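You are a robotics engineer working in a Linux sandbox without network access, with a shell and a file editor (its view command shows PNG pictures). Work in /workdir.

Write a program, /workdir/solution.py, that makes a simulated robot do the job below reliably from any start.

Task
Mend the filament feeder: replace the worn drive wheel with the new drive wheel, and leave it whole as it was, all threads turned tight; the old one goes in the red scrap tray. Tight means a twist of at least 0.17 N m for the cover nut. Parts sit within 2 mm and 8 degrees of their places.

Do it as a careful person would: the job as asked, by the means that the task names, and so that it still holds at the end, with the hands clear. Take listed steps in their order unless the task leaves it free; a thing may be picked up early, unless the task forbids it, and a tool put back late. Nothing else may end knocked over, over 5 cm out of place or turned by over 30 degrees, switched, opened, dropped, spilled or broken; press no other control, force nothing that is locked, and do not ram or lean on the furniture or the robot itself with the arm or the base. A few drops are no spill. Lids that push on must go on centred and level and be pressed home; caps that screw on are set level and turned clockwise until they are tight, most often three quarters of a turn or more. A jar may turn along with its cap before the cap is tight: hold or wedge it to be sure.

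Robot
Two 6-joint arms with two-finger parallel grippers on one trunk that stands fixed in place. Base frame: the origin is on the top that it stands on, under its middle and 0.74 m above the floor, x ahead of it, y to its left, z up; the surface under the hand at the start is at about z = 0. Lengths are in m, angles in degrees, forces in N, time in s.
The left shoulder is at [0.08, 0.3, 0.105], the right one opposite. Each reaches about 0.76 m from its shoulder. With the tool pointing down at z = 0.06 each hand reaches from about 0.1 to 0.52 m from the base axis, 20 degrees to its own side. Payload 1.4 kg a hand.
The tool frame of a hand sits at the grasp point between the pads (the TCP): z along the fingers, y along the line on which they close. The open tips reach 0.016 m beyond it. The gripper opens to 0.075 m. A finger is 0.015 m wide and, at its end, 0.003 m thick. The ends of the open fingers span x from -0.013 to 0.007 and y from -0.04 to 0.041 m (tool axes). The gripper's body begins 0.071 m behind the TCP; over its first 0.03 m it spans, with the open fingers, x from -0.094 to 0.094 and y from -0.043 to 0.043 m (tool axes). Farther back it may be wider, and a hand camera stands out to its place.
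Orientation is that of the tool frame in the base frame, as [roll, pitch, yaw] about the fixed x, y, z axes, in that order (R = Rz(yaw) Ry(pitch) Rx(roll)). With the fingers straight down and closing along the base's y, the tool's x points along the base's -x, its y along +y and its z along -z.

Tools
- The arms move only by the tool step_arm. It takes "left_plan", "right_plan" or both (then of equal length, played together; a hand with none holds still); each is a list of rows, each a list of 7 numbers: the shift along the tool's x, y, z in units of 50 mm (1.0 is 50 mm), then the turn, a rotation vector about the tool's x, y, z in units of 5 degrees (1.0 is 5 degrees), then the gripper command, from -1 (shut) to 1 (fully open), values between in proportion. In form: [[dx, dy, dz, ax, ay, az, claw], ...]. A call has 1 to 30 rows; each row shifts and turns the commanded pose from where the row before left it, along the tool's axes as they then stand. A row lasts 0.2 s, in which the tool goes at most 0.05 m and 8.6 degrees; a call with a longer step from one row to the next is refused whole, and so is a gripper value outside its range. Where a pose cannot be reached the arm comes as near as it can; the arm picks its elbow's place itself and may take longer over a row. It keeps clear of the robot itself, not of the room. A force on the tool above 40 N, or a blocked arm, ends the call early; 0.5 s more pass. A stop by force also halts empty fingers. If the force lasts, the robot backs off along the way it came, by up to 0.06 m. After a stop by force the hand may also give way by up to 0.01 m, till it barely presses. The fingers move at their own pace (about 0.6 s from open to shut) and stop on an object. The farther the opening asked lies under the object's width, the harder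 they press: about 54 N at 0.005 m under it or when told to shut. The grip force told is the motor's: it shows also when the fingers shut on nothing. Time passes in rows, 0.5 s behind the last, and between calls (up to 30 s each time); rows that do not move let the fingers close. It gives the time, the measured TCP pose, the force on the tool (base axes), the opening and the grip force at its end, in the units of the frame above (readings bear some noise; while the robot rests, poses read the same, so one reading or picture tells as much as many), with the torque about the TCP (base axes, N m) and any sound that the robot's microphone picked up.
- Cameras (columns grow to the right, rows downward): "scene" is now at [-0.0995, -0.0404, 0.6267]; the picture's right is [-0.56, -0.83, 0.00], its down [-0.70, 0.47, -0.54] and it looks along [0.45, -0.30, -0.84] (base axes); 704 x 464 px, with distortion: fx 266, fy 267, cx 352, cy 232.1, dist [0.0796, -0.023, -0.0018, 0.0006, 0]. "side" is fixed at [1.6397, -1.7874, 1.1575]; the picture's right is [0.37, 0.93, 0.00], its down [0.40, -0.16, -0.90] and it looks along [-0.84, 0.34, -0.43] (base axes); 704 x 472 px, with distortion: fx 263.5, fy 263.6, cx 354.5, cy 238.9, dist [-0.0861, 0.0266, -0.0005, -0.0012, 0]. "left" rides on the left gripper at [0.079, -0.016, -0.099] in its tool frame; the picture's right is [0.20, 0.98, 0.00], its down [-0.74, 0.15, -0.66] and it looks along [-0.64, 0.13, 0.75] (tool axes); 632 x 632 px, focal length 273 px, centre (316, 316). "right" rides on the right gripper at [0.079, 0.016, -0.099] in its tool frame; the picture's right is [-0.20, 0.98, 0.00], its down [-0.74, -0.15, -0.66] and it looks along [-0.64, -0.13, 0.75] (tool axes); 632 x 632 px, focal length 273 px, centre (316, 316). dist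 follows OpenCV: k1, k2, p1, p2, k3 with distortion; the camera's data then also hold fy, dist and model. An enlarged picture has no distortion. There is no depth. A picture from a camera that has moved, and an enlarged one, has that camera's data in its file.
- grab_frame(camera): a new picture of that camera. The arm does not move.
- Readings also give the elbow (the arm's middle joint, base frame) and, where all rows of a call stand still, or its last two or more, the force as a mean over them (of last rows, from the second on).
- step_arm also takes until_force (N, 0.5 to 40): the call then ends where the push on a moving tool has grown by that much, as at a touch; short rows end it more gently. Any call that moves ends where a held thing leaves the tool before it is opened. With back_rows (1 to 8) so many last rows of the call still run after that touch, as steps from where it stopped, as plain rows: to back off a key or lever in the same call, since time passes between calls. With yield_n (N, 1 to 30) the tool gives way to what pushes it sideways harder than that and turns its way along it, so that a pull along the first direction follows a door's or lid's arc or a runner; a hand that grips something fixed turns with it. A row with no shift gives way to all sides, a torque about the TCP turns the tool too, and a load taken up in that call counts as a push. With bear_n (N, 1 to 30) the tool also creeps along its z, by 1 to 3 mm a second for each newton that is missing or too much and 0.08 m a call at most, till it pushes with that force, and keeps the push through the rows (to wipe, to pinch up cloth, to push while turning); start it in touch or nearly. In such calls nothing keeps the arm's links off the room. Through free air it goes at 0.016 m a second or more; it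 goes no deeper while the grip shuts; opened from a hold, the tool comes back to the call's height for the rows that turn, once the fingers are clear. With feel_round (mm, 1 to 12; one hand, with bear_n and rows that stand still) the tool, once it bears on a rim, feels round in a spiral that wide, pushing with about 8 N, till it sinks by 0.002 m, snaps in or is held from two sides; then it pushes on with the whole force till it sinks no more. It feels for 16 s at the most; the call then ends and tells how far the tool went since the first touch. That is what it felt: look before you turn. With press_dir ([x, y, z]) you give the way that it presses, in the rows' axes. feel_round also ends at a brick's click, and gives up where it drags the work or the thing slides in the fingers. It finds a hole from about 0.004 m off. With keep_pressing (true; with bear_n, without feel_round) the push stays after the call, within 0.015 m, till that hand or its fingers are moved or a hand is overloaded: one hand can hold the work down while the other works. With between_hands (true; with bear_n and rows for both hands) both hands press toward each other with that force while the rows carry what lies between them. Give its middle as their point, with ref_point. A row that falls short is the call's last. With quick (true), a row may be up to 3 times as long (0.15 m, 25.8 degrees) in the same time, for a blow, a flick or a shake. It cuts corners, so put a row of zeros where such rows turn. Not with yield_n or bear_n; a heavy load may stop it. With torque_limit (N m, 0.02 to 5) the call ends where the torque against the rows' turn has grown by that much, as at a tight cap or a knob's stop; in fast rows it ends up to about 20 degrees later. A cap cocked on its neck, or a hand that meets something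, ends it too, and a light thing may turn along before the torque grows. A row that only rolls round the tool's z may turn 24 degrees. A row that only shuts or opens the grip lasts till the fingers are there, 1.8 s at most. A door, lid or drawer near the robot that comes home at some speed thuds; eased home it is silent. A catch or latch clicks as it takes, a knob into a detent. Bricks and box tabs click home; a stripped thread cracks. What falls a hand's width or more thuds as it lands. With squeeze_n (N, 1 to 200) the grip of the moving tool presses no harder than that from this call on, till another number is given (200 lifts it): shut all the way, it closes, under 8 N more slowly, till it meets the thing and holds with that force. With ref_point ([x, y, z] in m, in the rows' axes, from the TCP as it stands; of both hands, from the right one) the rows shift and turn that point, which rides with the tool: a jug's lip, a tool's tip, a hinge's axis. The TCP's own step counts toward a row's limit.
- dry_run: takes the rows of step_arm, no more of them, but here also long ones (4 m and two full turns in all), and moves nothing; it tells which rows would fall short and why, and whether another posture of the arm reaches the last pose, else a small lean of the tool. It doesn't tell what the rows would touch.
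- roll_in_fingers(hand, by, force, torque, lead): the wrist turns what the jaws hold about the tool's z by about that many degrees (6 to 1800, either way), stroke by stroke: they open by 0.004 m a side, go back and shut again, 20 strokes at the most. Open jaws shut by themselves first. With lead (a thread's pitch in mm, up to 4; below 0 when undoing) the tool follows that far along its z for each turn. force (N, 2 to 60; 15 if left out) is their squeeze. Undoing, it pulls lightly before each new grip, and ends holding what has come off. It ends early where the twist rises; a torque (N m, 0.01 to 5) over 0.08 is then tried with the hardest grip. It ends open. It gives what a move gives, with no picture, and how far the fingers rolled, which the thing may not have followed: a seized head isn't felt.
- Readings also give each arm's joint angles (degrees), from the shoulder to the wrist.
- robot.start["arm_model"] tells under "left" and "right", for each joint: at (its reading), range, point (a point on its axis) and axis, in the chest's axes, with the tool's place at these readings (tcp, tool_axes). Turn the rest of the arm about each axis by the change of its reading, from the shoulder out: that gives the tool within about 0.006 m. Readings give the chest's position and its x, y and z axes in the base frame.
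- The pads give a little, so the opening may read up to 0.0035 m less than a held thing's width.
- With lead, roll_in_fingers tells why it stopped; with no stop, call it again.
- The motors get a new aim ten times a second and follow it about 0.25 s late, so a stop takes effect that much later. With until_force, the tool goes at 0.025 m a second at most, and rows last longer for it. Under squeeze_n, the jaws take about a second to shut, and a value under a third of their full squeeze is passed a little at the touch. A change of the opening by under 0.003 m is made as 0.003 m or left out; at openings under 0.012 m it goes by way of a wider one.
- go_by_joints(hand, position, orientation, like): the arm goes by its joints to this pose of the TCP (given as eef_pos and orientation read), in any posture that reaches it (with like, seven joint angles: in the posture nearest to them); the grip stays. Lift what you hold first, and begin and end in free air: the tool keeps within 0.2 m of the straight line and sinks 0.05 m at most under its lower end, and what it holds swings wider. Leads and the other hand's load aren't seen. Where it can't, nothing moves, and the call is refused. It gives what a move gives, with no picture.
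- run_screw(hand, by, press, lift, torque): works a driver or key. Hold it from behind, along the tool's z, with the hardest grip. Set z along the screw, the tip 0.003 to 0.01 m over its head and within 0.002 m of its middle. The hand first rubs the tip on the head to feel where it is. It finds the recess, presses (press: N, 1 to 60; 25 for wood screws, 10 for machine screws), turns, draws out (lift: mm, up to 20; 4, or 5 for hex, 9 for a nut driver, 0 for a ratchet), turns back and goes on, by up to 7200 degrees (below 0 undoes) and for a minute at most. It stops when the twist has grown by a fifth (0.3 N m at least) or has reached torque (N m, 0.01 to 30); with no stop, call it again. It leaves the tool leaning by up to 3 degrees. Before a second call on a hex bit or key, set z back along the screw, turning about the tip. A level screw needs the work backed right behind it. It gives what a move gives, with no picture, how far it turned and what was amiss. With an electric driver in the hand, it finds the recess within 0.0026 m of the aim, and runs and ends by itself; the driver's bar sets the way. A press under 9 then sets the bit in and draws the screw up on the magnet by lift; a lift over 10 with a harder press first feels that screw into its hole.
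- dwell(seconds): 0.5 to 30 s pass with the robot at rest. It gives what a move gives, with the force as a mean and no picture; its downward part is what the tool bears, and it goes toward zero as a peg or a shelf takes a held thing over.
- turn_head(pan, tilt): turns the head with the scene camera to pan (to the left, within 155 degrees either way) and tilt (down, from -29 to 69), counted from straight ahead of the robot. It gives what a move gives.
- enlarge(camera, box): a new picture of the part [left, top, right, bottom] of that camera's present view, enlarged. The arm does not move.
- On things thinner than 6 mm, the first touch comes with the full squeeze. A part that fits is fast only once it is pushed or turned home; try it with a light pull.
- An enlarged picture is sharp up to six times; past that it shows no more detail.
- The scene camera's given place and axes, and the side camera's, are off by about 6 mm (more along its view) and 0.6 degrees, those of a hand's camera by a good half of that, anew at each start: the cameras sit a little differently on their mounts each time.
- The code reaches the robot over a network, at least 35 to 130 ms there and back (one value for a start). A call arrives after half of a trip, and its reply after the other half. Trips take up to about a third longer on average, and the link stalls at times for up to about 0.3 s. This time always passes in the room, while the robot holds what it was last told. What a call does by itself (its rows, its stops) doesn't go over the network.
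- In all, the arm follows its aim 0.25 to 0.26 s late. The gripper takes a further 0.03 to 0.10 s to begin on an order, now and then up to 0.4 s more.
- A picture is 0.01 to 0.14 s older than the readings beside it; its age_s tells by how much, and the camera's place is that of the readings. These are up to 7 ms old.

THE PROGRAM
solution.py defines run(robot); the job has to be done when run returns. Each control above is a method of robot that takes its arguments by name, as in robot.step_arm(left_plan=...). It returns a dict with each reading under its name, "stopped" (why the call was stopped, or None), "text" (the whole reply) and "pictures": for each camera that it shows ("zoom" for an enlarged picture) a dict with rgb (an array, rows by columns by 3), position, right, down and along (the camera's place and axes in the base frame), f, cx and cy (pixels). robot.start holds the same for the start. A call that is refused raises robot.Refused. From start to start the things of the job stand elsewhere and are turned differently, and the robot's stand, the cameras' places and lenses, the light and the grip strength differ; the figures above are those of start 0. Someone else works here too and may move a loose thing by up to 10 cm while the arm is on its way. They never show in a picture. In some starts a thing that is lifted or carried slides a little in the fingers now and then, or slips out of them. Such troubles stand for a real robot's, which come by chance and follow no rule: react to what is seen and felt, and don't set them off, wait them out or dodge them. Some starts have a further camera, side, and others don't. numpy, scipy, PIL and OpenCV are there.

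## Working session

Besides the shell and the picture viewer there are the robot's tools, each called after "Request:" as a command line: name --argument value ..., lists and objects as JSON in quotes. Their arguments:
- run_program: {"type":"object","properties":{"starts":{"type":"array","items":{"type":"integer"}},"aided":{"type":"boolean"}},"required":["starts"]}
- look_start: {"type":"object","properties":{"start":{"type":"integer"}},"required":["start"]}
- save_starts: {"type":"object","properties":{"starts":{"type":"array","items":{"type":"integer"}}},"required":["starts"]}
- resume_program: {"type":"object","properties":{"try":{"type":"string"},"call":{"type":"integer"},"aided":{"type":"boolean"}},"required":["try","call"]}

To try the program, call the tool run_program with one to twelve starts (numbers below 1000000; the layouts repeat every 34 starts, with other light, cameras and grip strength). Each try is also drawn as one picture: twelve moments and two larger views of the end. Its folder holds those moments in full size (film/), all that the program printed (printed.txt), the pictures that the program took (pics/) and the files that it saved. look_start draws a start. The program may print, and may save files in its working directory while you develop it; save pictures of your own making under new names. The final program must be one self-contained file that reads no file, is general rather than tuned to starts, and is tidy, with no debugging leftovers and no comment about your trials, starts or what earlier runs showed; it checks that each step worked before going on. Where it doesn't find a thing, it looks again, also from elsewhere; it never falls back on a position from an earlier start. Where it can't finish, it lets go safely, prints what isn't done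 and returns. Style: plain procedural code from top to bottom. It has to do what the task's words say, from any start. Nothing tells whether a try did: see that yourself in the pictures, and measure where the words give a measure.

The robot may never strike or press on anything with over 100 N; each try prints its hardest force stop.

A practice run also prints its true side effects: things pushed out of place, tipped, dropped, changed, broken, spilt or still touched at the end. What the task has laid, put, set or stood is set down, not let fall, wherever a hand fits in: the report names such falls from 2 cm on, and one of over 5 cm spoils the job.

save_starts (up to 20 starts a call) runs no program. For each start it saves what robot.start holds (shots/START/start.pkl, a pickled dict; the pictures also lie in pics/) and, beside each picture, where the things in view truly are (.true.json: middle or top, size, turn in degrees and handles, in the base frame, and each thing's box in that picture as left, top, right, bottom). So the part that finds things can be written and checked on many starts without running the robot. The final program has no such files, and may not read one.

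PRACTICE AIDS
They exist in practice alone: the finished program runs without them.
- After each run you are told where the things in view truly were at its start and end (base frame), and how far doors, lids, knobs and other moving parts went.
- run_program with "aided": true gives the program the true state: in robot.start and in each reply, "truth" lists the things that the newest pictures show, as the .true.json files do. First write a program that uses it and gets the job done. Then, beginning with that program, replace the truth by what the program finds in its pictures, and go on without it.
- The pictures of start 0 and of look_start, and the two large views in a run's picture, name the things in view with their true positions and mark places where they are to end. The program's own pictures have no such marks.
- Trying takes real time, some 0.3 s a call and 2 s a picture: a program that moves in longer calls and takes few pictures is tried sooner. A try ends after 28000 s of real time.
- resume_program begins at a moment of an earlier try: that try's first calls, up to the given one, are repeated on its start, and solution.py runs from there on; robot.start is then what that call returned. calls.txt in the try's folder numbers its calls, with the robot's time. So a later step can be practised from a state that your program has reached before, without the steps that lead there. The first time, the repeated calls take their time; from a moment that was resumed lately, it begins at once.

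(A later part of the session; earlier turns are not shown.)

```bash
cd /workdir; cat > summ.py <<'E'
import json,pickle,glob,sys
import numpy as np
for s in range(34):
    try: t=json.load(open(f'shots/{s}/pics/000_scene.true.json'))
    except Exception as e: continue
    st=pickle.load(open(f'shots/{s}/start.pkl','rb'))
    print('==',s, 'L',st['left_eef_pos'],'R',st['right_eef_pos'], st.get('head pan, tilt'), np.round(st['pictures']['scene']['position'],2), st['pictures']['scene']['rgb'].shape, round(st['pictures']['scene']['f']), st['pictures']['right']['rgb'].shape, round(st['pictures']['right']['f']))
    for th in t['things']:
        if 'centre' in th: print('    ',th['name'],th['centre'],th['size'],th['yaw'], 'box' in th)
E
python3 summ.py | head -230; python3 -c "
import pickle
st=pickle.load(open('shots/0/start.pkl','rb'))
for k,v in st.items():
    if k!='pictures': print(repr(k),v)
print({k:(v if k!='rgb' else v.shape) for k,v in st['pictures']['scene'].items()})
"
```

```text
== 0 L [0.306, 0.2943, 0.1244] R [0.3971, -0.294, 0.1224] [-33.7, 57.4] [-0.1  -0.04  0.63] (464, 704, 3) 266 (632, 632, 3) 273
     new drive wheel [0.256, -0.086, 0.009] [0.03, 0.03, 0.018] -29.0 True
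     feeder cover [0.322, -0.212, 0.074] [0.116, 0.044, 0.009] -52.0 True
     cover nut [0.294, -0.175, 0.085] [0.024, 0.024, 0.012] -52.0 True
     cover nut [0.35, -0.248, 0.085] [0.024, 0.024, 0.012] -52.0 True
     feed knob [0.322, -0.212, 0.089] [0.032, 0.032, 0.016] -52.0 True
     masking tape [0.301, 0.429, 0.013] [0.112, 0.112, 0.025] -52.0 True
     red scrap tray [0.51, -0.366, 0.015] [0.15, 0.11, 0.03] -79.0 True
     leaflet [0.59, -0.065, 0.133] [0.42, 0.193, 0.265] -46.0 True
== 1 L [0.3872, 0.2181, 0.1248] R [0.3981, -0.2947, 0.1218] [-27.2, 55.2] [-0.09 -0.03  0.63] (464, 704, 3) 279 (632, 632, 3) 273
     new drive wheel [0.444, -0.439, 0.009] [0.03, 0.03, 0.018] -134.0 True
     feeder cover [0.353, -0.233, 0.074] [0.116, 0.044, 0.009] -39.0 True
     cover nut [0.317, -0.204, 0.085] [0.024, 0.024, 0.012] -39.0 True
     cover nut [0.388, -0.262, 0.085] [0.024, 0.024, 0.012] -39.0 True
     feed knob [0.353, -0.233, 0.089] [0.032, 0.032, 0.016] -39.0 True
     red scrap tray [0.527, -0.343, 0.015] [0.15, 0.11, 0.03] 7.0 True
     masking tape [0.19, 0.387, 0.013] [0.112, 0.112, 0.025] -39.0 True
     leaflet [0.598, -0.048, 0.133] [0.42, 0.193, 0.265] -37.0 True
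== 2 L [0.3961, 0.2937, 0.1192] R [0.3979, -0.2944, 0.1214] [-12.0, 46.4] [-0.08 -0.02  0.64] (464, 704, 3) 318 (632, 632, 3) 273
     new drive wheel [0.297, -0.226, 0.009] [0.03, 0.03, 0.018] -136.0 True
     feeder cover [0.295, -0.07, 0.074] [0.116, 0.044, 0.009] -7.0 True
     cover nut [0.249, -0.065, 0.085] [0.024, 0.024, 0.012] -7.0 True
     cover nut [0.34, -0.076, 0.085] [0.024, 0.024, 0.012] -7.0 True
     feed knob [0.295, -0.07, 0.089] [0.032, 0.032, 0.016] -7.0 True
     leaflet [0.334, 0.096, 0.133] [0.42, 0.193, 0.265] -7.0 True
     red scrap tray [0.579, -0.163, 0.015] [0.15, 0.11, 0.03] -69.0 True
     notepad [0.802, 0.222, 0.004] [0.21, 0.297, 0.008] 81.0 True
== 3 L [0.3972, 0.2941, 0.1173] R [0.3883, -0.2195, 0.1241] [3.4, 60.1] [-0.09  0.    0.62] (464, 704, 3) 318 (632, 632, 3) 273
     new drive wheel [0.196, 0.101, 0.009] [0.03, 0.03, 0.018] -111.0 True
     feeder cover [0.311, 0.17, 0.074] [0.116, 0.044, 0.009] -133.0 True
     cover nut [0.342, 0.204, 0.085] [0.024, 0.024, 0.012] -133.0 True
     cover nut [0.28, 0.136, 0.085] [0.024, 0.024, 0.012] -133.0 True
     feed knob [0.311, 0.17, 0.089] [0.032, 0.032, 0.016] -133.0 True
     notepad [0.252, -0.413, 0.004] [0.21, 0.297, 0.008] -45.0 True
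     red scrap tray [0.238, -0.037, 0.015] [0.15, 0.11, 0.03] -147.0 True
     leaflet [0.572, 0.017, 0.133] [0.42, 0.193, 0.265] -134.0 True
== 4 L [0.3057, 0.2942, 0.1215] R [0.3975, -0.295, 0.1214] [-38.2, 49.7] [-0.1  -0.05  0.64] (464, 704, 3) 271 (632, 632, 3) 273
     new drive wheel [0.399, -0.126, 0.009] [0.03, 0.03, 0.018] 8.0 True
     feeder cover [0.377, -0.199, 0.074] [0.116, 0.044, 0.009] -35.0 True
     cover nut [0.339, -0.173, 0.085] [0.024, 0.024, 0.012] -35.0 True
     cover nut [0.414, -0.226, 0.085] [0.024, 0.024, 0.012] -35.0 True
     feed knob [0.377, -0.199, 0.089] [0.032, 0.032, 0.016] -35.0 True
     worn drive wheel [0.377, -0.199, 0.051] [0.03, 0.03, 0.018] -35.0 False
     red scrap tray [0.486, -0.306, 0.015] [0.15, 0.11, 0.03] -37.0 True
     masking tape [0.166, 0.407, 0.013] [0.112, 0.112, 0.025] -35.0 False
     leaflet [0.552, 0.067, 0.133] [0.42, 0.193, 0.265] -29.0 True
== 5 L [0.3971, 0.2942, 0.1137] R [0.3975, -0.2944, 0.1212] [-17.4, 48.8] [-0.08 -0.02  0.64] (464, 704, 3) 272 (632, 632, 3) 273
     new drive wheel [0.48, -0.178, 0.009] [0.03, 0.03, 0.018] -28.0 True
     feeder cover [0.368, -0.195, 0.074] [0.116, 0.044, 0.009] 148.0 True
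     cover nut [0.407, -0.219, 0.085] [0.024, 0.024, 0.012] 148.0 True
     cover nut [0.329, -0.171, 0.085] [0.024, 0.024, 0.012] 148.0 True
     feed knob [0.368, -0.195, 0.089] [0.032, 0.032, 0.016] 148.0 True
     worn drive wheel [0.368, -0.195, 0.051] [0.03, 0.03, 0.018] 148.0 False
     leaflet [0.313, -0.495, 0.133] [0.42, 0.193, 0.265] 157.0 True
     red scrap tray [0.238, -0.079, 0.015] [0.15, 0.11, 0.03] -51.0 True
== 6 L [0.3063, 0.2944, 0.1218] R [0.3984, -0.2945, 0.1213] [-17.4, 54.6] [-0.09 -0.02  0.63] (464, 704, 3) 290 (632, 632, 3) 273
     new drive wheel [0.414, -0.46, 0.009] [0.03, 0.03, 0.018] 122.0 True
     feeder cover [0.313, -0.211, 0.074] [0.116, 0.044, 0.009] -48.0 True
     cover nut [0.282, -0.177, 0.085] [0.024, 0.024, 0.012] -48.0 True
     cover nut [0.344, -0.245, 0.085] [0.024, 0.024, 0.012] -48.0 True
     feed knob [0.313, -0.211, 0.089] [0.032, 0.032, 0.016] -48.0 True
     red scrap tray [0.502, -0.304, 0.015] [0.15, 0.11, 0.03] -53.0 True
     masking tape [0.245, 0.426, 0.013] [0.112, 0.112, 0.025] -48.0 True
     leaflet [0.483, -0.005, 0.133] [0.42, 0.193, 0.265] -49.0 True
== 7 L [0.3972, 0.2935, 0.1147] R [0.3975, -0.2937, 0.1245] [26.5, 62.2] [-0.1   0.03  0.62] (464, 704, 3) 319 (632, 632, 3) 273
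     new drive wheel [0.171, 0.21, 0.009] [0.03, 0.03, 0.018] -132.0 True
     feeder cover [0.296, 0.201, 0.074] [0.116, 0.044, 0.009] -120.0 True
     cover nut [0.319, 0.241, 0.085] [0.024, 0.024, 0.012] -120.0 True
     cover nut [0.273, 0.161, 0.085] [0.024, 0.024, 0.012] -120.0 True
     feed knob [0.296, 0.201, 0.089] [0.032, 0.032, 0.016] -120.0 True
     notepad [0.362, -0.381, 0.004] [0.21, 0.297, 0.008] -32.0 True
     leaflet [0.565, 0.078, 0.133] [0.42, 0.193, 0.265] -133.0 True
     red scrap tray [0.187, -0.015, 0.015] [0.15, 0.11, 0.03] 53.0 True
     pen pot [0.223, -0.671, 0.049] [0.08, 0.08, 0.098] -120.0 False
== 8 L [0.3965, 0.294, 0.1138] R [0.3978, -0.2946, 0.1211] [-7.5, 57.0] [-0.09 -0.01  0.63] (464, 704, 3) 256 (632, 632, 3) 273
     new drive wheel [0.178, -0.183, 0.009] [0.03, 0.03, 0.018] 110.0 True
     feeder cover [0.296, -0.142, 0.074] [0.116, 0.044, 0.009] -81.0 True
     cover nut [0.289, -0.097, 0.085] [0.024, 0.024, 0.012] -81.0 True
     cover nut [0.303, -0.188, 0.085] [0.024, 0.024, 0.012] -81.0 True
     feed knob [0.296, -0.142, 0.089] [0.032, 0.032, 0.016] -81.0 True
     worn drive wheel [0.296, -0.142, 0.051] [0.03, 0.03, 0.018] -81.0 True
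     red scrap tray [0.364, -0.352, 0.015] [0.15, 0.11, 0.03] -87.0 True
     masking tape [0.588, 0.429, 0.013] [0.112, 0.112, 0.025] -81.0 True
     leaflet [0.592, -0.117, 0.133] [0.42, 0.193, 0.265] -79.0 True
     notepad [0.713, -0.554, 0.004] [0.21, 0.297, 0.008] 7.0 True
== 9 L [0.3879, 0.2205, 0.1401] R [0.3977, -0.2943, 0.1271] [-36.7, 44.9] [-0.09 -0.05  0.64] (464, 704, 3) 287 (632, 632, 3) 273
     new drive wheel [0.291, -0.315, 0.009] [0.03, 0.03, 0.018] 41.0 True
     feeder cover [0.301, -0.184, 0.074] [0.116, 0.044, 0.009] -43.0 True
     cover nut [0.268, -0.152, 0.085] [0.024, 0.024, 0.012] -43.0 True
     cover nut [0.335, -0.215, 0.085] [0.024, 0.024, 0.012] -43.0 True
     feed knob [0.301, -0.184, 0.089] [0.032, 0.032, 0.016] -43.0 True
     red scrap tray [0.449, -0.418, 0.015] [0.15, 0.11, 0.03] -138.0 True
     leaflet [0.482, 0.014, 0.133] [0.42, 0.193, 0.265] -30.0 True
== 10 L [0.3981, 0.294, 0.1068] R [0.3881, -0.2196, 0.1212] [9.1, 59.6] [-0.09  0.01  0.62] (464, 704, 3) 352 (632, 632, 3) 273
     new drive wheel [0.108, 0.088, 0.009] [0.03, 0.03, 0.018] -159.0 True
     feeder cover [0.298, 0.211, 0.074] [0.116, 0.044, 0.009] -128.0 True
     cover nut [0.326, 0.247, 0.085] [0.024, 0.024, 0.012] -128.0 True
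     cover nut [0.27, 0.174, 0.085] [0.024, 0.024, 0.012] -128.0 True
     feed knob [0.298, 0.211, 0.089] [0.032, 0.032, 0.016] -128.0 True
     notepad [0.288, -0.375, 0.004] [0.21, 0.297, 0.008] -40.0 True
     red scrap tray [0.232, -0.018, 0.015] [0.15, 0.11, 0.03] -124.0 True
     leaflet [0.546, 0.03, 0.133] [0.42, 0.193, 0.265] -141.0 True
== 11 L [0.3059, 0.2948, 0.145] R [0.3975, -0.2949, 0.122] [-43.0, 56.3] [-0.11 -0.05  0.63] (464, 704, 3) 324 (632, 632, 3) 273
     new drive wheel [0.308, -0.352, 0.009] [0.03, 0.03, 0.018] -110.0 True
     feeder cover [0.337, -0.183, 0.074] [0.116, 0.044, 0.009] -38.0 True
     cover nut [0.3, -0.155, 0.085] [0.024, 0.024, 0.012] -38.0 True
     cover nut [0.373, -0.211, 0.085] [0.024, 0.024, 0.012] -38.0 True
     feed knob [0.337, -0.183, 0.089] [0.032, 0.032, 0.016] -38.0 True
     worn drive wheel [0.337, -0.183, 0.051] [0.03, 0.03, 0.018] -38.0 False
     red scrap tray [0.525, -0.263, 0.015] [0.15, 0.11, 0.03] -62.0 True
     masking tape [0.153, 0.431, 0.013] [0.112, 0.112, 0.025] -38.0 False
     leaflet [0.588, 0.032, 0.133] [0.42, 0.193, 0.265] -40.0 True
== 12 L [0.3878, 0.22, 0.1242] R [0.3978, -0.2944, 0.1213] [-18.3, 48.0] [-0.08 -0.03  0.64] (464, 704, 3) 308 (632, 632, 3) 273
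     new drive wheel [0.167, -0.193, 0.009] [0.03, 0.03, 0.018] -29.0 True
     feeder cover [0.278, -0.126, 0.074] [0.116, 0.044, 0.009] -36.0 True
     cover nut [0.241, -0.098, 0.085] [0.024, 0.024, 0.012] -36.0 True
     cover nut [0.316, -0.153, 0.085] [0.024, 0.024, 0.012] -36.0 True
     feed knob [0.278, -0.126, 0.089] [0.032, 0.032, 0.016] -36.0 True
     red scrap tray [0.371, -0.311, 0.015] [0.15, 0.11, 0.03] 176.0 True
     leaflet [0.348, 0.029, 0.133] [0.42, 0.193, 0.265] -27.0 True
== 13 L [0.3969, 0.2938, 0.1148] R [0.3974, -0.2947, 0.1221] [-4.7, 53.5] [-0.08 -0.01  0.63] (464, 704, 3) 288 (632, 632, 3) 273
     new drive wheel [0.204, 0.205, 0.009] [0.03, 0.03, 0.018] 60.0 True
     feeder cover [0.33, 0.242, 0.074] [0.116, 0.044, 0.009] -122.0 True
     cover nut [0.354, 0.281, 0.085] [0.024, 0.024, 0.012] -122.0 True
     cover nut [0.305, 0.203, 0.085] [0.024, 0.024, 0.012] -122.0 True
     feed knob [0.33, 0.242, 0.089] [0.032, 0.032, 0.016] -122.0 True
     notepad [0.377, -0.342, 0.004] [0.21, 0.297, 0.008] -34.0 True
     red scrap tray [0.304, 0.065, 0.015] [0.15, 0.11, 0.03] -107.0 True
     leaflet [0.555, 0.067, 0.133] [0.42, 0.193, 0.265] -121.0 True
     pen pot [0.229, -0.626, 0.049] [0.08, 0.08, 0.098] -122.0 True
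== 14 L [0.3969, 0.294, 0.1135] R [0.3977, -0.2943, 0.1213] [-8.7, 62.1] [-0.09 -0.01  0.62] (464, 704, 3) 301 (632, 632, 3) 273
     new drive wheel [0.21, 0.195, 0.009] [0.03, 0.03, 0.018] 121.0 True
     feeder cover [0.298, 0.182, 0.074] [0.116, 0.044, 0.009] -122.0 True
     cover nut [0.323, 0.221, 0.085] [0.024, 0.024, 0.012] -122.0 True
     cover nut [0.274, 0.143, 0.085] [0.024, 0.024, 0.012] -122.0 True
     feed knob [0.298, 0.182, 0.089] [0.032, 0.032, 0.016] -122.0 True
     notepad [0.347, -0.402, 0.004] [0.21, 0.297, 0.008] -34.0 True
     leaflet [0.531, 0.008, 0.133] [0.42, 0.193, 0.265] -125.0 True
     red scrap tray [0.273, -0.004, 0.015] [0.15, 0.11, 0.03] -129.0 True
     pen pot [0.199, -0.687, 0.049] [0.08, 0.08, 0.098] -122.0 True
== 15 L [0.3976, 0.2936, 0.1136] R [0.3882, -0.22, 0.1215] [16.8, 58.6] [-0.09  0.02  0.63] (464, 704, 3) 305 (632, 632, 3) 273
     new drive wheel [0.2, 0.348, 0.009] [0.03, 0.03, 0.018] 16.0 True
     feeder cover [0.32, 0.213, 0.074] [0.116, 0.044, 0.009] -130.0 True
     cover nut [0.349, 0.248, 0.085] [0.024, 0.024, 0.012] -130.0 True
     cover nut [0.291, 0.177, 0.085] [0.024, 0.024, 0.012] -130.0 True
     feed knob [0.32, 0.213, 0.089] [0.032, 0.032, 0.016] -130.0 True
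     notepad [0.29, -0.372, 0.004] [0.21, 0.297, 0.008] -42.0 True
     leaflet [0.62, 0.098, 0.133] [0.42, 0.193, 0.265] -116.0 True
     red scrap tray [0.198, 0.068, 0.015] [0.15, 0.11, 0.03] -98.0 True
== 16 L [0.3877, 0.221, 0.125] R [0.3981, -0.2942, 0.1213] [-34.8, 55.1] [-0.1  -0.04  0.63] (464, 704, 3) 288 (632, 632, 3) 273
     new drive wheel [0.302, -0.331, 0.009] [0.03, 0.03, 0.018] -23.0 True
     feeder cover [0.313, -0.225, 0.074] [0.116, 0.044, 0.009] -51.0 True
     cover nut [0.284, -0.189, 0.085] [0.024, 0.024, 0.012] -51.0 True
     cover nut [0.342, -0.261, 0.085] [0.024, 0.024, 0.012] -51.0 True
     feed knob [0.313, -0.225, 0.089] [0.032, 0.032, 0.016] -51.0 True
     red scrap tray [0.495, -0.311, 0.015] [0.15, 0.11, 0.03] -40.0 True
     masking tape [0.277, 0.415, 0.013] [0.112, 0.112, 0.025] -51.0 True
     leaflet [0.522, -0.019, 0.133] [0.42, 0.193, 0.265] -46.0 True
== 17 L [0.3876, 0.2207, 0.1303] R [0.3977, -0.2947, 0.1219] [-44.5, 43.3] [-0.1  -0.06  0.65] (464, 704, 3) 324 (632, 632, 3) 273
     new drive wheel [0.342, -0.368, 0.009] [0.03, 0.03, 0.018] -70.0 True
     feeder cover [0.304, -0.242, 0.074] [0.116, 0.044, 0.009] -51.0 True
     cover nut [0.275, -0.206, 0.085] [0.024, 0.024, 0.012] -51.0 True
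     cover nut [0.333, -0.278, 0.085] [0.024, 0.024, 0.012] -51.0 True
     feed knob [0.304, -0.242, 0.089] [0.032, 0.032, 0.016] -51.0 True
     red scrap tray [0.481, -0.425, 0.015] [0.15, 0.11, 0.03] -66.0 True
     masking tape [0.267, 0.398, 0.013] [0.112, 0.112, 0.025] -51.0 False
     leaflet [0.537, -0.037, 0.133] [0.42, 0.193, 0.265] -53.0 True
== 18 L [0.306, 0.2951, 0.13] R [0.3983, -0.2951, 0.1213] [-23.9, 61.7] [-0.1  -0.03  0.62] (464, 704, 3) 313 (632, 632, 3) 273
     new drive wheel [0.287, -0.148, 0.009] [0.03, 0.03, 0.018] -36.0 True
     feeder cover [0.337, -0.239, 0.074] [0.116, 0.044, 0.009] -48.0 True
     cover nut [0.306, -0.205, 0.085] [0.024, 0.024, 0.012] -48.0 True
     cover nut [0.368, -0.273, 0.085] [0.024, 0.024, 0.012] -48.0 True
     feed knob [0.337, -0.239, 0.089] [0.032, 0.032, 0.016] -48.0 True
     masking tape [0.265, 0.398, 0.013] [0.112, 0.112, 0.025] -48.0 True
     red scrap tray [0.295, -0.403, 0.015] [0.15, 0.11, 0.03] -115.0 True
     leaflet [0.517, -0.031, 0.133] [0.42, 0.193, 0.265] -59.0 True
== 19 L [0.3877, 0.2194, 0.1312] R [0.3976, -0.2942, 0.1212] [-8.8, 47.8] [-0.08 -0.01  0.64] (464, 704, 3) 333 (632, 632, 3) 273
     new drive wheel [0.234, -0.292, 0.009] [0.03, 0.03, 0.018] 111.0 True
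     feeder cover [0.315, -0.223, 0.074] [0.116, 0.044, 0.009] -47.0 True
     cover nut [0.284, -0.189, 0.085] [0.024, 0.024, 0.012] -47.0 True
     cover nut [0.346, -0.256, 0.085] [0.024, 0.024, 0.012] -47.0 True
     feed knob [0.315, -0.223, 0.089] [0.032, 0.032, 0.016] -47.0 True
     red scrap tray [0.52, -0.38, 0.015] [0.15, 0.11, 0.03] -44.0 True
     masking tape [0.237, 0.414, 0.013] [0.112, 0.112, 0.025] -47.0 True
     leaflet [0.494, -0.029, 0.133] [0.42, 0.193, 0.265] -48.0 True
== 20 L [0.2986, 0.2433, 0.1273] R [0.3982, -0.294, 0.1219] [-46.7, 54.3] [-0.11 -0.06  0.63] (464, 704, 3) 321 (632, 632, 3) 273
     new drive wheel [0.234, -0.211, 0.009] [0.03, 0.03, 0.018] 52.0 True
     feeder cover [0.373, -0.256, 0.074] [0.116, 0.044, 0.009] -37.0 True
     cover nut [0.336, -0.228, 0.085] [0.024, 0.024, 0.012] -37.0 True
     cover nut [0.41, -0.283, 0.085] [0.024, 0.024, 0.012] -37.0 True
     feed knob [0.373, -0.256, 0.089] [0.032, 0.032, 0.016] -37.0 True
     red scrap tray [0.549, -0.318, 0.015] [0.15, 0.11, 0.03] -36.0 True
     masking tape [0.178, 0.355, 0.013] [0.112, 0.112, 0.025] -37.0 False
     leaflet [0.368, -0.031, 0.133] [0.42, 0.193, 0.265] -39.0 True
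== 21 L [0.3973, 0.2937, 0.1145] R [0.3876, -0.2202, 0.1217] [-8.0, 55.6] [-0.09 -0.01  0.63] (464, 704, 3) 342 (632, 632, 3) 273
     new drive wheel [0.279, 0.108, 0.009] [0.03, 0.03, 0.018] -6.0 True
     feeder cover [0.318, 0.206, 0.074] [0.116, 0.044, 0.009] -126.0 True
     cover nut [0.345, 0.243, 0.085] [0.024, 0.024, 0.012] -126.0 True
     cover nut [0.291, 0.168, 0.085] [0.024, 0.024, 0.012] -126.0 True
     feed knob [0.318, 0.206, 0.089] [0.032, 0.032, 0.016] -126.0 True
     notepad [0.328, -0.38, 0.004] [0.21, 0.297, 0.008] -38.0 True
     leaflet [0.559, 0.083, 0.133] [0.42, 0.193, 0.265] -126.0 True
     red scrap tray [0.198, -0.013, 0.015] [0.15, 0.11, 0.03] 176.0 True
== 22 L [0.3055, 0.2948, 0.1198] R [0.3978, -0.2938, 0.1216] [-12.5, 56.3] [-0.09 -0.02  0.63] (464, 704, 3) 339 (632, 632, 3) 273
     new drive wheel [0.19, -0.087, 0.009] [0.03, 0.03, 0.018] -57.0 True
     feeder cover [0.278, -0.105, 0.074] [0.116, 0.044, 0.009] -10.0 True
     cover nut [0.233, -0.096, 0.085] [0.024, 0.024, 0.012] -10.0 True
     cover nut [0.324, -0.113, 0.085] [0.024, 0.024, 0.012] -10.0 True
     feed knob [0.278, -0.105, 0.089] [0.032, 0.032, 0.016] -10.0 True
     leaflet [0.403, 0.147, 0.133] [0.42, 0.193, 0.265] -4.0 True
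     red scrap tray [0.461, -0.135, 0.015] [0.15, 0.11, 0.03] 24.0 True
== 23 L [0.3976, 0.2935, 0.1194] R [0.3867, -0.217, 0.1259] [29.4, 55.9] [-0.1   0.04  0.63] (464, 704, 3) 327 (632, 632, 3) 273
     new drive wheel [0.166, 0.189, 0.009] [0.03, 0.03, 0.018] 130.0 True
     feeder cover [0.279, 0.253, 0.074] [0.116, 0.044, 0.009] -124.0 True
     cover nut [0.304, 0.292, 0.085] [0.024, 0.024, 0.012] -124.0 True
     cover nut [0.253, 0.215, 0.085] [0.024, 0.024, 0.012] -124.0 True
     feed knob [0.279, 0.253, 0.089] [0.032, 0.032, 0.016] -124.0 True
     notepad [0.309, -0.332, 0.004] [0.21, 0.297, 0.008] -36.0 True
     leaflet [0.51, 0.137, 0.133] [0.42, 0.193, 0.265] -122.0 True
     red scrap tray [0.178, 0.018, 0.015] [0.15, 0.11, 0.03] -122.0 True
== 24 L [0.3976, 0.2943, 0.114] R [0.3975, -0.2949, 0.1213] [-50.1, 52.0] [-0.11 -0.06  0.63] (464, 704, 3) 305 (632, 632, 3) 273
     new drive wheel [0.332, -0.174, 0.009] [0.03, 0.03, 0.018] -138.0 True
     feeder cover [0.36, -0.289, 0.074] [0.116, 0.044, 0.009] 140.0 True
     cover nut [0.395, -0.319, 0.085] [0.024, 0.024, 0.012] 140.0 True
     cover nut [0.325, -0.26, 0.085] [0.024, 0.024, 0.012] 140.0 True
     feed knob [0.36, -0.289, 0.089] [0.032, 0.032, 0.016] 140.0 True
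     red scrap tray [0.185, -0.172, 0.015] [0.15, 0.11, 0.03] 146.0 True
     leaflet [0.232, -0.564, 0.133] [0.42, 0.193, 0.265] 128.0 True
== 25 L [0.306, 0.2943, 0.1341] R [0.3982, -0.2942, 0.1219] [-3.9, 63.6] [-0.1  -0.    0.62] (464, 704, 3) 275 (632, 632, 3) 273
     new drive wheel [0.086, 0.061, 0.009] [0.03, 0.03, 0.018] 37.0 True
'stopped' None
'text' time: 0.0
left_eef_pos: [0.306, 0.2943, 0.1244]
left_orientation: [-179.4, -0.5, -179.7]
left_contact_force: [-0.2, -0.6, 0.0]
left_wrist_torque: [-0.01, -0.02, -0.03]
left_grip_width: 0.0749
left_gripper_force: 0.2
left_joint angles: [0.7, 4.3, 0.0, 100.3, 75.8, 89.4, 1.0]
left_elbow: [0.0999, 0.2989, 0.3679]
right_eef_pos: [0.3971, -0.294, 0.1224]
right_orientation: [179.2, -1.3, 179.7]
right_contact_force: [0.0, 0.1, 0.3]
right_wrist_torque: [-0.02, 0.03, 0.01]
right_grip_width: 0.0749
right_gripper_force: 0.1
right_joint angles: [0.5, 25.9, 0.0, 73.6, 81.8, 89.2, 0.8]
right_elbow: [0.1949, -0.299, 0.343]
chest position: [0.0, 0.0001, 0.105]
chest axes: [[1.0, 0.0, 0.0], [0.0, 1.0, 0.0], [0.0, 0.0, 1.0]]
head pan, tilt: [-33.7, 57.4]
'time' 0.0
'left_eef_pos' [0.306, 0.2943, 0.1244]
'left_orientation' [-179.4, -0.5, -179.7]
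'left_contact_force' [-0.2, -0.6, 0.0]
'left_wrist_torque' [-0.01, -0.02, -0.03]
'left_grip_width' 0.0749
'left_gripper_force' 0.2
'left_joint angles' [0.7, 4.3, 0.0, 100.3, 75.8, 89.4, 1.0]
'left_elbow' [0.0999, 0.2989, 0.3679]
'right_eef_pos' [0.3971, -0.294, 0.1224]
'right_orientation' [179.2, -1.3, 179.7]
'right_contact_force' [0.0, 0.1, 0.3]
'right_wrist_torque' [-0.02, 0.03, 0.01]
'right_grip_width' 0.0749
'right_gripper_force' 0.1
'right_joint angles' [0.5, 25.9, 0.0, 73.6, 81.8, 89.2, 0.8]
'right_elbow' [0.1949, -0.299, 0.343]
'chest position' [0.0, 0.0001, 0.105]
'chest axes' [[1.0, 0.0, 0.0], [0.0, 1.0, 0.0], [0.0, 0.0, 1.0]]
'head pan, tilt' [-33.7, 57.4]
'arm_model' {'left': {'at': [0.73, 4.34, 0.01, 100.34, 75.85, 89.4, 1.0], 'range': [[-148.0, 173.0], [-88.0, 118.0], [0.0, 0.0], [2.0, 175.0], [-88.0, 88.0], [2.0, 178.0], [-118.0, 118.0]], 'point': [[0.06, 0.3, -0.0409], [0.08, 0.2997, 0.0], [0.08, 0.2997, 0.0], [0.1, 0.2995, 0.2633], [0.3522, 0.2963, 0.2592], [0.391, 0.2958, 0.1849], [0.3512, 0.2959, 0.1499]], 'axis': [[0.0, 0.0, -1.0], [0.0127, 0.9999, 0.0], [0.0, 0.0, 0.0], [0.0127, 0.9999, 0.0], [0.0127, 0.9999, 0.0], [0.9999, -0.0127, -0.0093], [0.0094, 0.0103, 0.9999]], 'slides': [False, False, False, False, False, False, False], 'tcp': [0.3059, 0.2944, 0.0194], 'tool_axes': [[-0.9999, -0.0048, 0.0095], [-0.0049, 0.9999, -0.0102], [-0.0094, -0.0103, -0.9999]]}, 'right': {'at': [0.53, 25.87, 0.0, 73.6, 81.82, 89.18, 0.83], 'range': [[-148.0, 173.0], [-88.0, 118.0], [0.0, 0.0], [2.0, 175.0], [-88.0, 88.0], [2.0, 178.0], [-118.0, 118.0]], 'point': [[0.06, -0.3, -0.0409], [0.08, -0.2998, 0.0], [0.08, -0.2998, 0.0], [0.1952, -0.2987, 0.2376], [0.4467, -0.2964, 0.2564], [0.4845, -0.2961, 0.1816], [0.4442, -0.296, 0.1472]], 'axis': [[0.0, 0.0, 1.0], [-0.0092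, 1.0, 0.0], [0.0, 0.0, 0.0], [-0.0092, 1.0, 0.0], [-0.0092, 1.0, 0.0], [-0.9997, -0.0092, 0.0226], [-0.0227, 0.0141, -0.9996]], 'slides': [False, False, False, False, False, False, False], 'tcp': [0.3973, -0.2939, 0.0172], 'tool_axes': [[-0.9997, 0.0054, 0.0228], [0.0057, 0.9999, 0.0139], [-0.0227, 0.0141, -0.9996]]}}
{'position': array([-0.0995, -0.0404,  0.6267]), 'right': array([-0.555 , -0.8318,  0.    ]), 'down': array([-0.7009,  0.4676, -0.5386]), 'along': array([ 0.448 , -0.2989, -0.8426]), 'f': 266.0, 'cx': 352.0, 'cy': 232.1, 'fy': 267.0, 'dist': array([ 0.0796, -0.023 , -0.0018,  0.0006,  0.    ]), 'model': 'radial', 'age_s': 0.1, 'rgb': (464, 704, 3)}
```

```bash
cd /workdir; python3 summ.py | tail -n +229; cat > mont.py <<'E'
import sys,cv2,numpy as np
def mont(files,out,cols=3,w=None):
    ims=[cv2.imread(f) if isinstance(f,str) else f for f in files]
    if w: ims=[cv2.resize(i,(w,int(i.shape[0]*w/i.shape[1])),interpolation=cv2.INTER_AREA if w<i.shape[1] else cv2.INTER_CUBIC) for i in ims]
    H=max(i.shape[0] for i in ims);W=max(i.shape[1] for i in ims)
    rows=(len(ims)+cols-1)//cols
    M=np.zeros((rows*H,cols*W,3),np.uint8)
    for k,i in enumerate(ims):
        M[k//cols*H:k//cols*H+i.shape[0],k%cols*W:k%cols*W+i.shape[1]]=i
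    cv2.imwrite(out,M)
if __name__=='__main__':
    mont(sys.argv[4:],sys.argv[1],int(sys.argv[2]),int(sys.argv[3]))
E
mkdir -p v; python3 mont.py v/a.png 3 600 shots/{1,2,3,5,7,8,12,20,24}/pics/000_scene.png
```

```text
== 25 L [0.306, 0.2943, 0.1341] R [0.3982, -0.2942, 0.1219] [-3.9, 63.6] [-0.1  -0.    0.62] (464, 704, 3) 275 (632, 632, 3) 273
     new drive wheel [0.086, 0.061, 0.009] [0.03, 0.03, 0.018] 37.0 True
     feeder cover [0.168, 0.206, 0.074] [0.116, 0.044, 0.009] -100.0 True
     cover nut [0.176, 0.251, 0.085] [0.024, 0.024, 0.012] -100.0 True
     cover nut [0.16, 0.161, 0.085] [0.024, 0.024, 0.012] -100.0 True
     feed knob [0.168, 0.206, 0.089] [0.032, 0.032, 0.016] -100.0 True
     notepad [0.432, -0.317, 0.004] [0.21, 0.297, 0.008] -12.0 True
     leaflet [0.492, 0.27, 0.133] [0.42, 0.193, 0.265] -109.0 True
     red scrap tray [0.208, 0.034, 0.015] [0.15, 0.11, 0.03] -76.0 True
     pen pot [0.402, -0.637, 0.049] [0.08, 0.08, 0.098] -100.0 True
== 26 L [0.3976, 0.294, 0.1175] R [0.3058, -0.2945, 0.1244] [-16.5, 64.0] [-0.1  -0.02  0.62] (464, 704, 3) 270 (632, 632, 3) 273
     new drive wheel [0.125, 0.104, 0.009] [0.03, 0.03, 0.018] -104.0 True
     feeder cover [0.25, 0.135, 0.074] [0.116, 0.044, 0.009] -128.0 True
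     cover nut [0.278, 0.171, 0.085] [0.024, 0.024, 0.012] -128.0 True
     cover nut [0.222, 0.099, 0.085] [0.024, 0.024, 0.012] -128.0 True
     feed knob [0.25, 0.135, 0.089] [0.032, 0.032, 0.016] -128.0 True
     notepad [0.237, -0.451, 0.004] [0.21, 0.297, 0.008] -40.0 True
     red scrap tray [0.205, -0.07, 0.015] [0.15, 0.11, 0.03] -119.0 True
     leaflet [0.562, 0.039, 0.133] [0.42, 0.193, 0.265] -118.0 True
== 27 L [0.3968, 0.2944, 0.1147] R [0.3971, -0.2948, 0.122] [-6.8, 48.9] [-0.08 -0.01  0.64] (464, 704, 3) 348 (632, 632, 3) 273
     new drive wheel [0.217, -0.163, 0.009] [0.03, 0.03, 0.018] 8.0 True
     feeder cover [0.284, -0.137, 0.074] [0.116, 0.044, 0.009] -77.0 True
     cover nut [0.273, -0.092, 0.085] [0.024, 0.024, 0.012] -77.0 True
     cover nut [0.294, -0.181, 0.085] [0.024, 0.024, 0.012] -77.0 True
     feed knob [0.284, -0.137, 0.089] [0.032, 0.032, 0.016] -77.0 True
     worn drive wheel [0.284, -0.137, 0.051] [0.03, 0.03, 0.018] -77.0 True
     red scrap tray [0.33, -0.285, 0.015] [0.15, 0.11, 0.03] -171.0 True
     masking tape [0.529, 0.456, 0.013] [0.112, 0.112, 0.025] -77.0 True
     leaflet [0.589, -0.032, 0.133] [0.42, 0.193, 0.265] -78.0 True
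     notepad [0.733, -0.513, 0.004] [0.21, 0.297, 0.008] 11.0 True
== 28 L [0.306, 0.294, 0.1164] R [0.398, -0.2946, 0.1223] [-48.6, 56.8] [-0.11 -0.06  0.63] (464, 704, 3) 283 (632, 632, 3) 273
     new drive wheel [0.378, -0.205, 0.009] [0.03, 0.03, 0.018] 30.0 True
     feeder cover [0.318, -0.247, 0.074] [0.116, 0.044, 0.009] -51.0 True
     cover nut [0.289, -0.211, 0.085] [0.024, 0.024, 0.012] -51.0 True
     cover nut [0.348, -0.282, 0.085] [0.024, 0.024, 0.012] -51.0 True
     feed knob [0.318, -0.247, 0.089] [0.032, 0.032, 0.016] -51.0 True
     masking tape [0.278, 0.393, 0.013] [0.112, 0.112, 0.025] -51.0 True
     leaflet [0.527, -0.146, 0.133] [0.42, 0.193, 0.265] -47.0 True
     red scrap tray [0.237, -0.417, 0.015] [0.15, 0.11, 0.03] 169.0 True
== 29 L [0.3875, 0.2207, 0.1257] R [0.3984, -0.294, 0.1215] [-40.3, 48.9] [-0.1  -0.05  0.64] (464, 704, 3) 271 (632, 632, 3) 273
     new drive wheel [0.255, -0.307, 0.009] [0.03, 0.03, 0.018] -83.0 True
     feeder cover [0.299, -0.204, 0.074] [0.116, 0.044, 0.009] -57.0 True
     cover nut [0.274, -0.166, 0.085] [0.024, 0.024, 0.012] -57.0 True
     cover nut [0.324, -0.243, 0.085] [0.024, 0.024, 0.012] -57.0 True
     feed knob [0.299, -0.204, 0.089] [0.032, 0.032, 0.016] -57.0 True
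     red scrap tray [0.46, -0.369, 0.015] [0.15, 0.11, 0.03] -66.0 True
     masking tape [0.329, 0.436, 0.013] [0.112, 0.112, 0.025] -57.0 True
     leaflet [0.61, -0.083, 0.133] [0.42, 0.193, 0.265] -50.0 True
== 30 L [0.3058, 0.2946, 0.1158] R [0.3975, -0.2951, 0.1216] [-34.8, 43.6] [-0.09 -0.05  0.65] (464, 704, 3) 335 (632, 632, 3) 273
     new drive wheel [0.392, -0.355, 0.009] [0.03, 0.03, 0.018] 160.0 True
     feeder cover [0.337, -0.197, 0.074] [0.116, 0.044, 0.009] -42.0 True
     cover nut [0.303, -0.166, 0.085] [0.024, 0.024, 0.012] -42.0 True
     cover nut [0.371, -0.228, 0.085] [0.024, 0.024, 0.012] -42.0 True
     feed knob [0.337, -0.197, 0.089] [0.032, 0.032, 0.016] -42.0 True
     worn drive wheel [0.337, -0.197, 0.051] [0.03, 0.03, 0.018] -42.0 False
     red scrap tray [0.497, -0.221, 0.015] [0.15, 0.11, 0.03] 49.0 True
     masking tape [0.202, 0.43, 0.013] [0.112, 0.112, 0.025] -42.0 False
     leaflet [0.565, 0.007, 0.133] [0.42, 0.193, 0.265] -36.0 True
== 31 L [0.3872, 0.2186, 0.1142] R [0.3977, -0.2954, 0.1213] [-10.9, 61.9] [-0.09 -0.01  0.62] (464, 704, 3) 316 (632, 632, 3) 273
     new drive wheel [0.305, -0.186, 0.009] [0.03, 0.03, 0.018] -125.0 True
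     feeder cover [0.224, -0.122, 0.074] [0.116, 0.044, 0.009] -31.0 True
     cover nut [0.185, -0.098, 0.085] [0.024, 0.024, 0.012] -31.0 True
     cover nut [0.264, -0.146, 0.085] [0.024, 0.024, 0.012] -31.0 True
     feed knob [0.224, -0.122, 0.089] [0.032, 0.032, 0.016] -31.0 True
     red scrap tray [0.354, -0.293, 0.015] [0.15, 0.11, 0.03] 55.0 True
     leaflet [0.371, 0.038, 0.133] [0.42, 0.193, 0.265] -27.0 True
== 32 L [0.3066, 0.2945, 0.1202] R [0.397, -0.2947, 0.1247] [-25.0, 50.9] [-0.09 -0.03  0.64] (464, 704, 3) 343 (632, 632, 3) 273
     new drive wheel [0.333, -0.349, 0.009] [0.03, 0.03, 0.018] -103.0 True
     feeder cover [0.368, -0.203, 0.074] [0.116, 0.044, 0.009] -38.0 True
     cover nut [0.332, -0.175, 0.085] [0.024, 0.024, 0.012] -38.0 True
     cover nut [0.405, -0.232, 0.085] [0.024, 0.024, 0.012] -38.0 True
     feed knob [0.368, -0.203, 0.089] [0.032, 0.032, 0.016] -38.0 True
     worn drive wheel [0.368, -0.203, 0.051] [0.03, 0.03, 0.018] -38.0 False
     masking tape [0.191, 0.413, 0.013] [0.112, 0.112, 0.025] -38.0 True
     red scrap tray [0.511, -0.418, 0.015] [0.15, 0.11, 0.03] 177.0 True
     leaflet [0.551, -0.08, 0.133] [0.42, 0.193, 0.265] -27.0 True
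== 33 L [0.398, 0.2943, 0.1143] R [0.3883, -0.2206, 0.1211] [3.5, 61.2] [-0.09  0.    0.62] (464, 704, 3) 359 (632, 632, 3) 273
     new drive wheel [0.186, 0.136, 0.009] [0.03, 0.03, 0.018] -26.0 True
     feeder cover [0.284, 0.186, 0.074] [0.116, 0.044, 0.009] -130.0 True
     cover nut [0.314, 0.221, 0.085] [0.024, 0.024, 0.012] -130.0 True
     cover nut [0.254, 0.151, 0.085] [0.024, 0.024, 0.012] -130.0 True
     feed knob [0.284, 0.186, 0.089] [0.032, 0.032, 0.016] -130.0 True
     notepad [0.248, -0.399, 0.004] [0.21, 0.297, 0.008] -42.0 True
     leaflet [0.51, 0.017, 0.133] [0.42, 0.193, 0.265] -136.0 True
     red scrap tray [0.22, -0.014, 0.015] [0.15, 0.11, 0.03] -139.0 True
```

View /workdir/v/a.png

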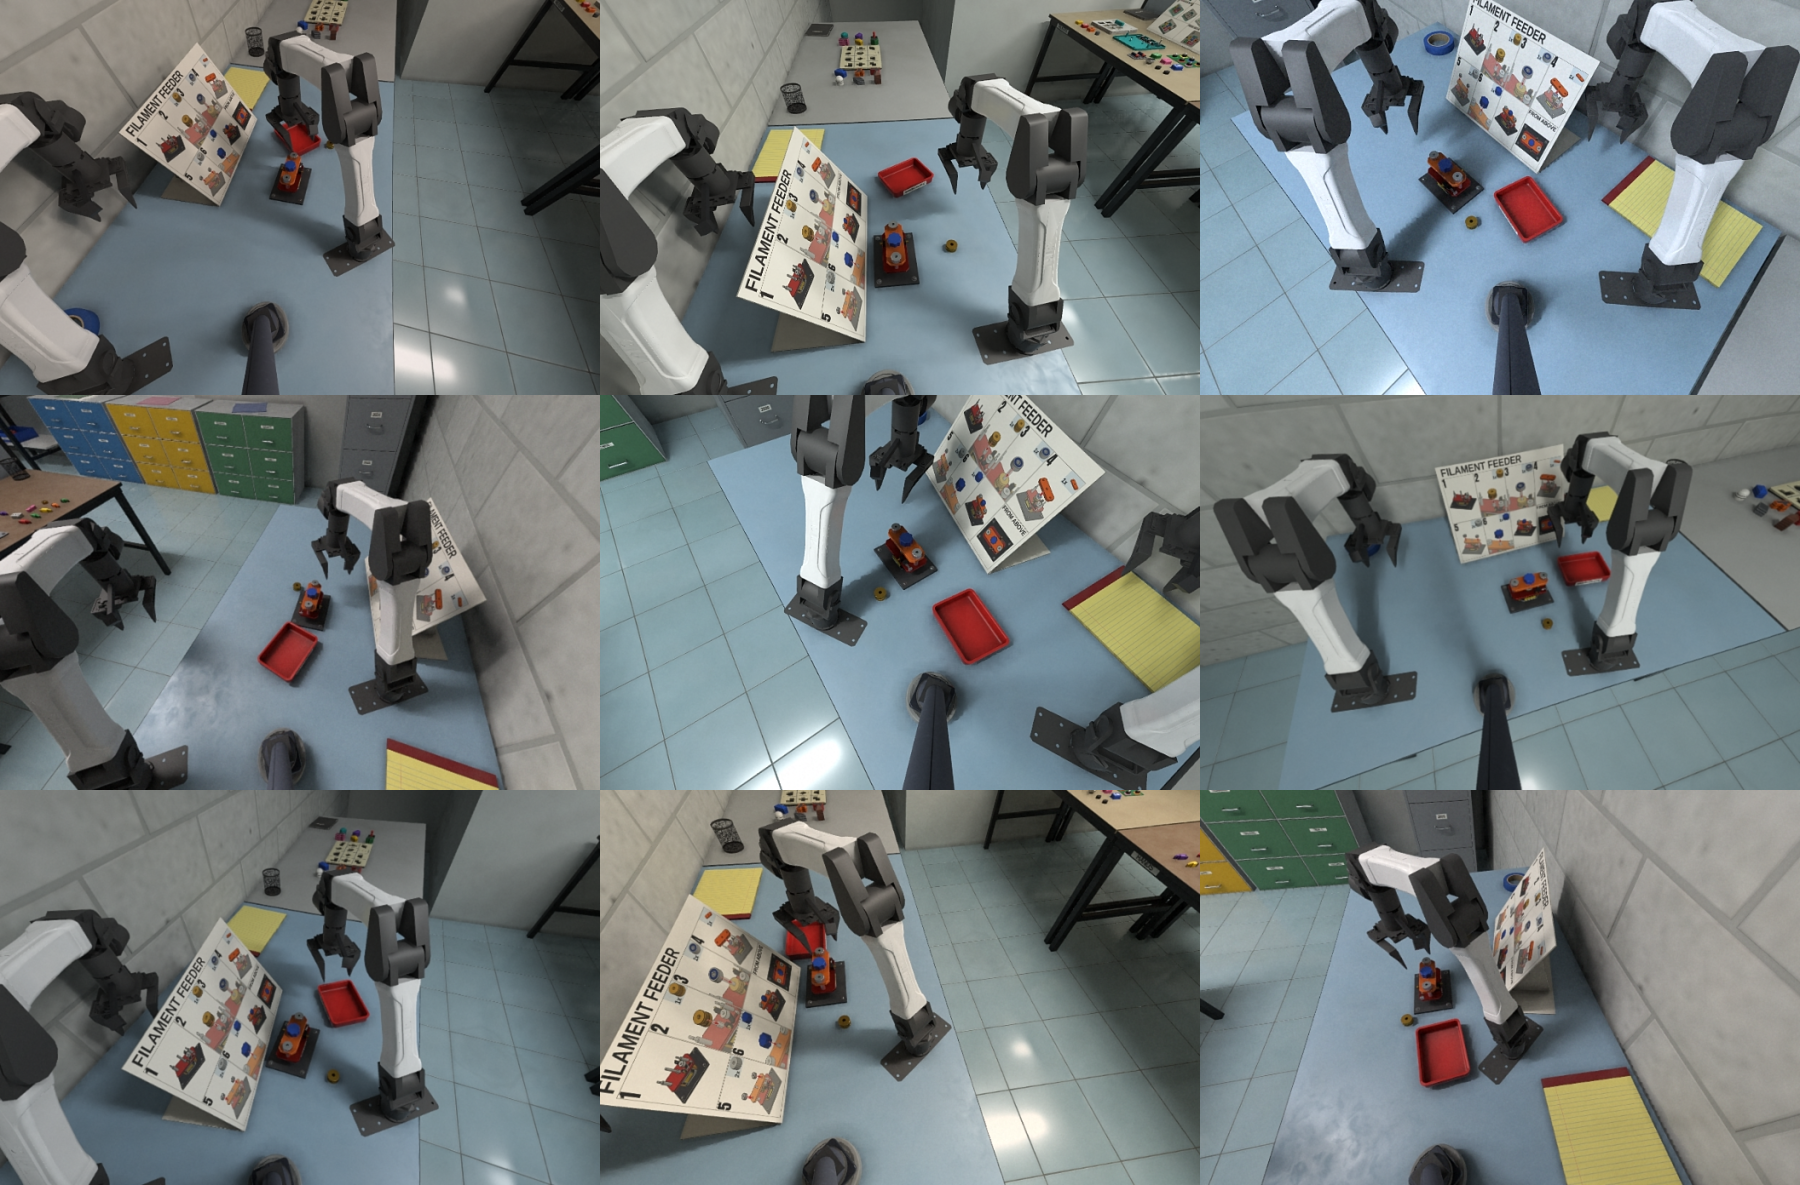

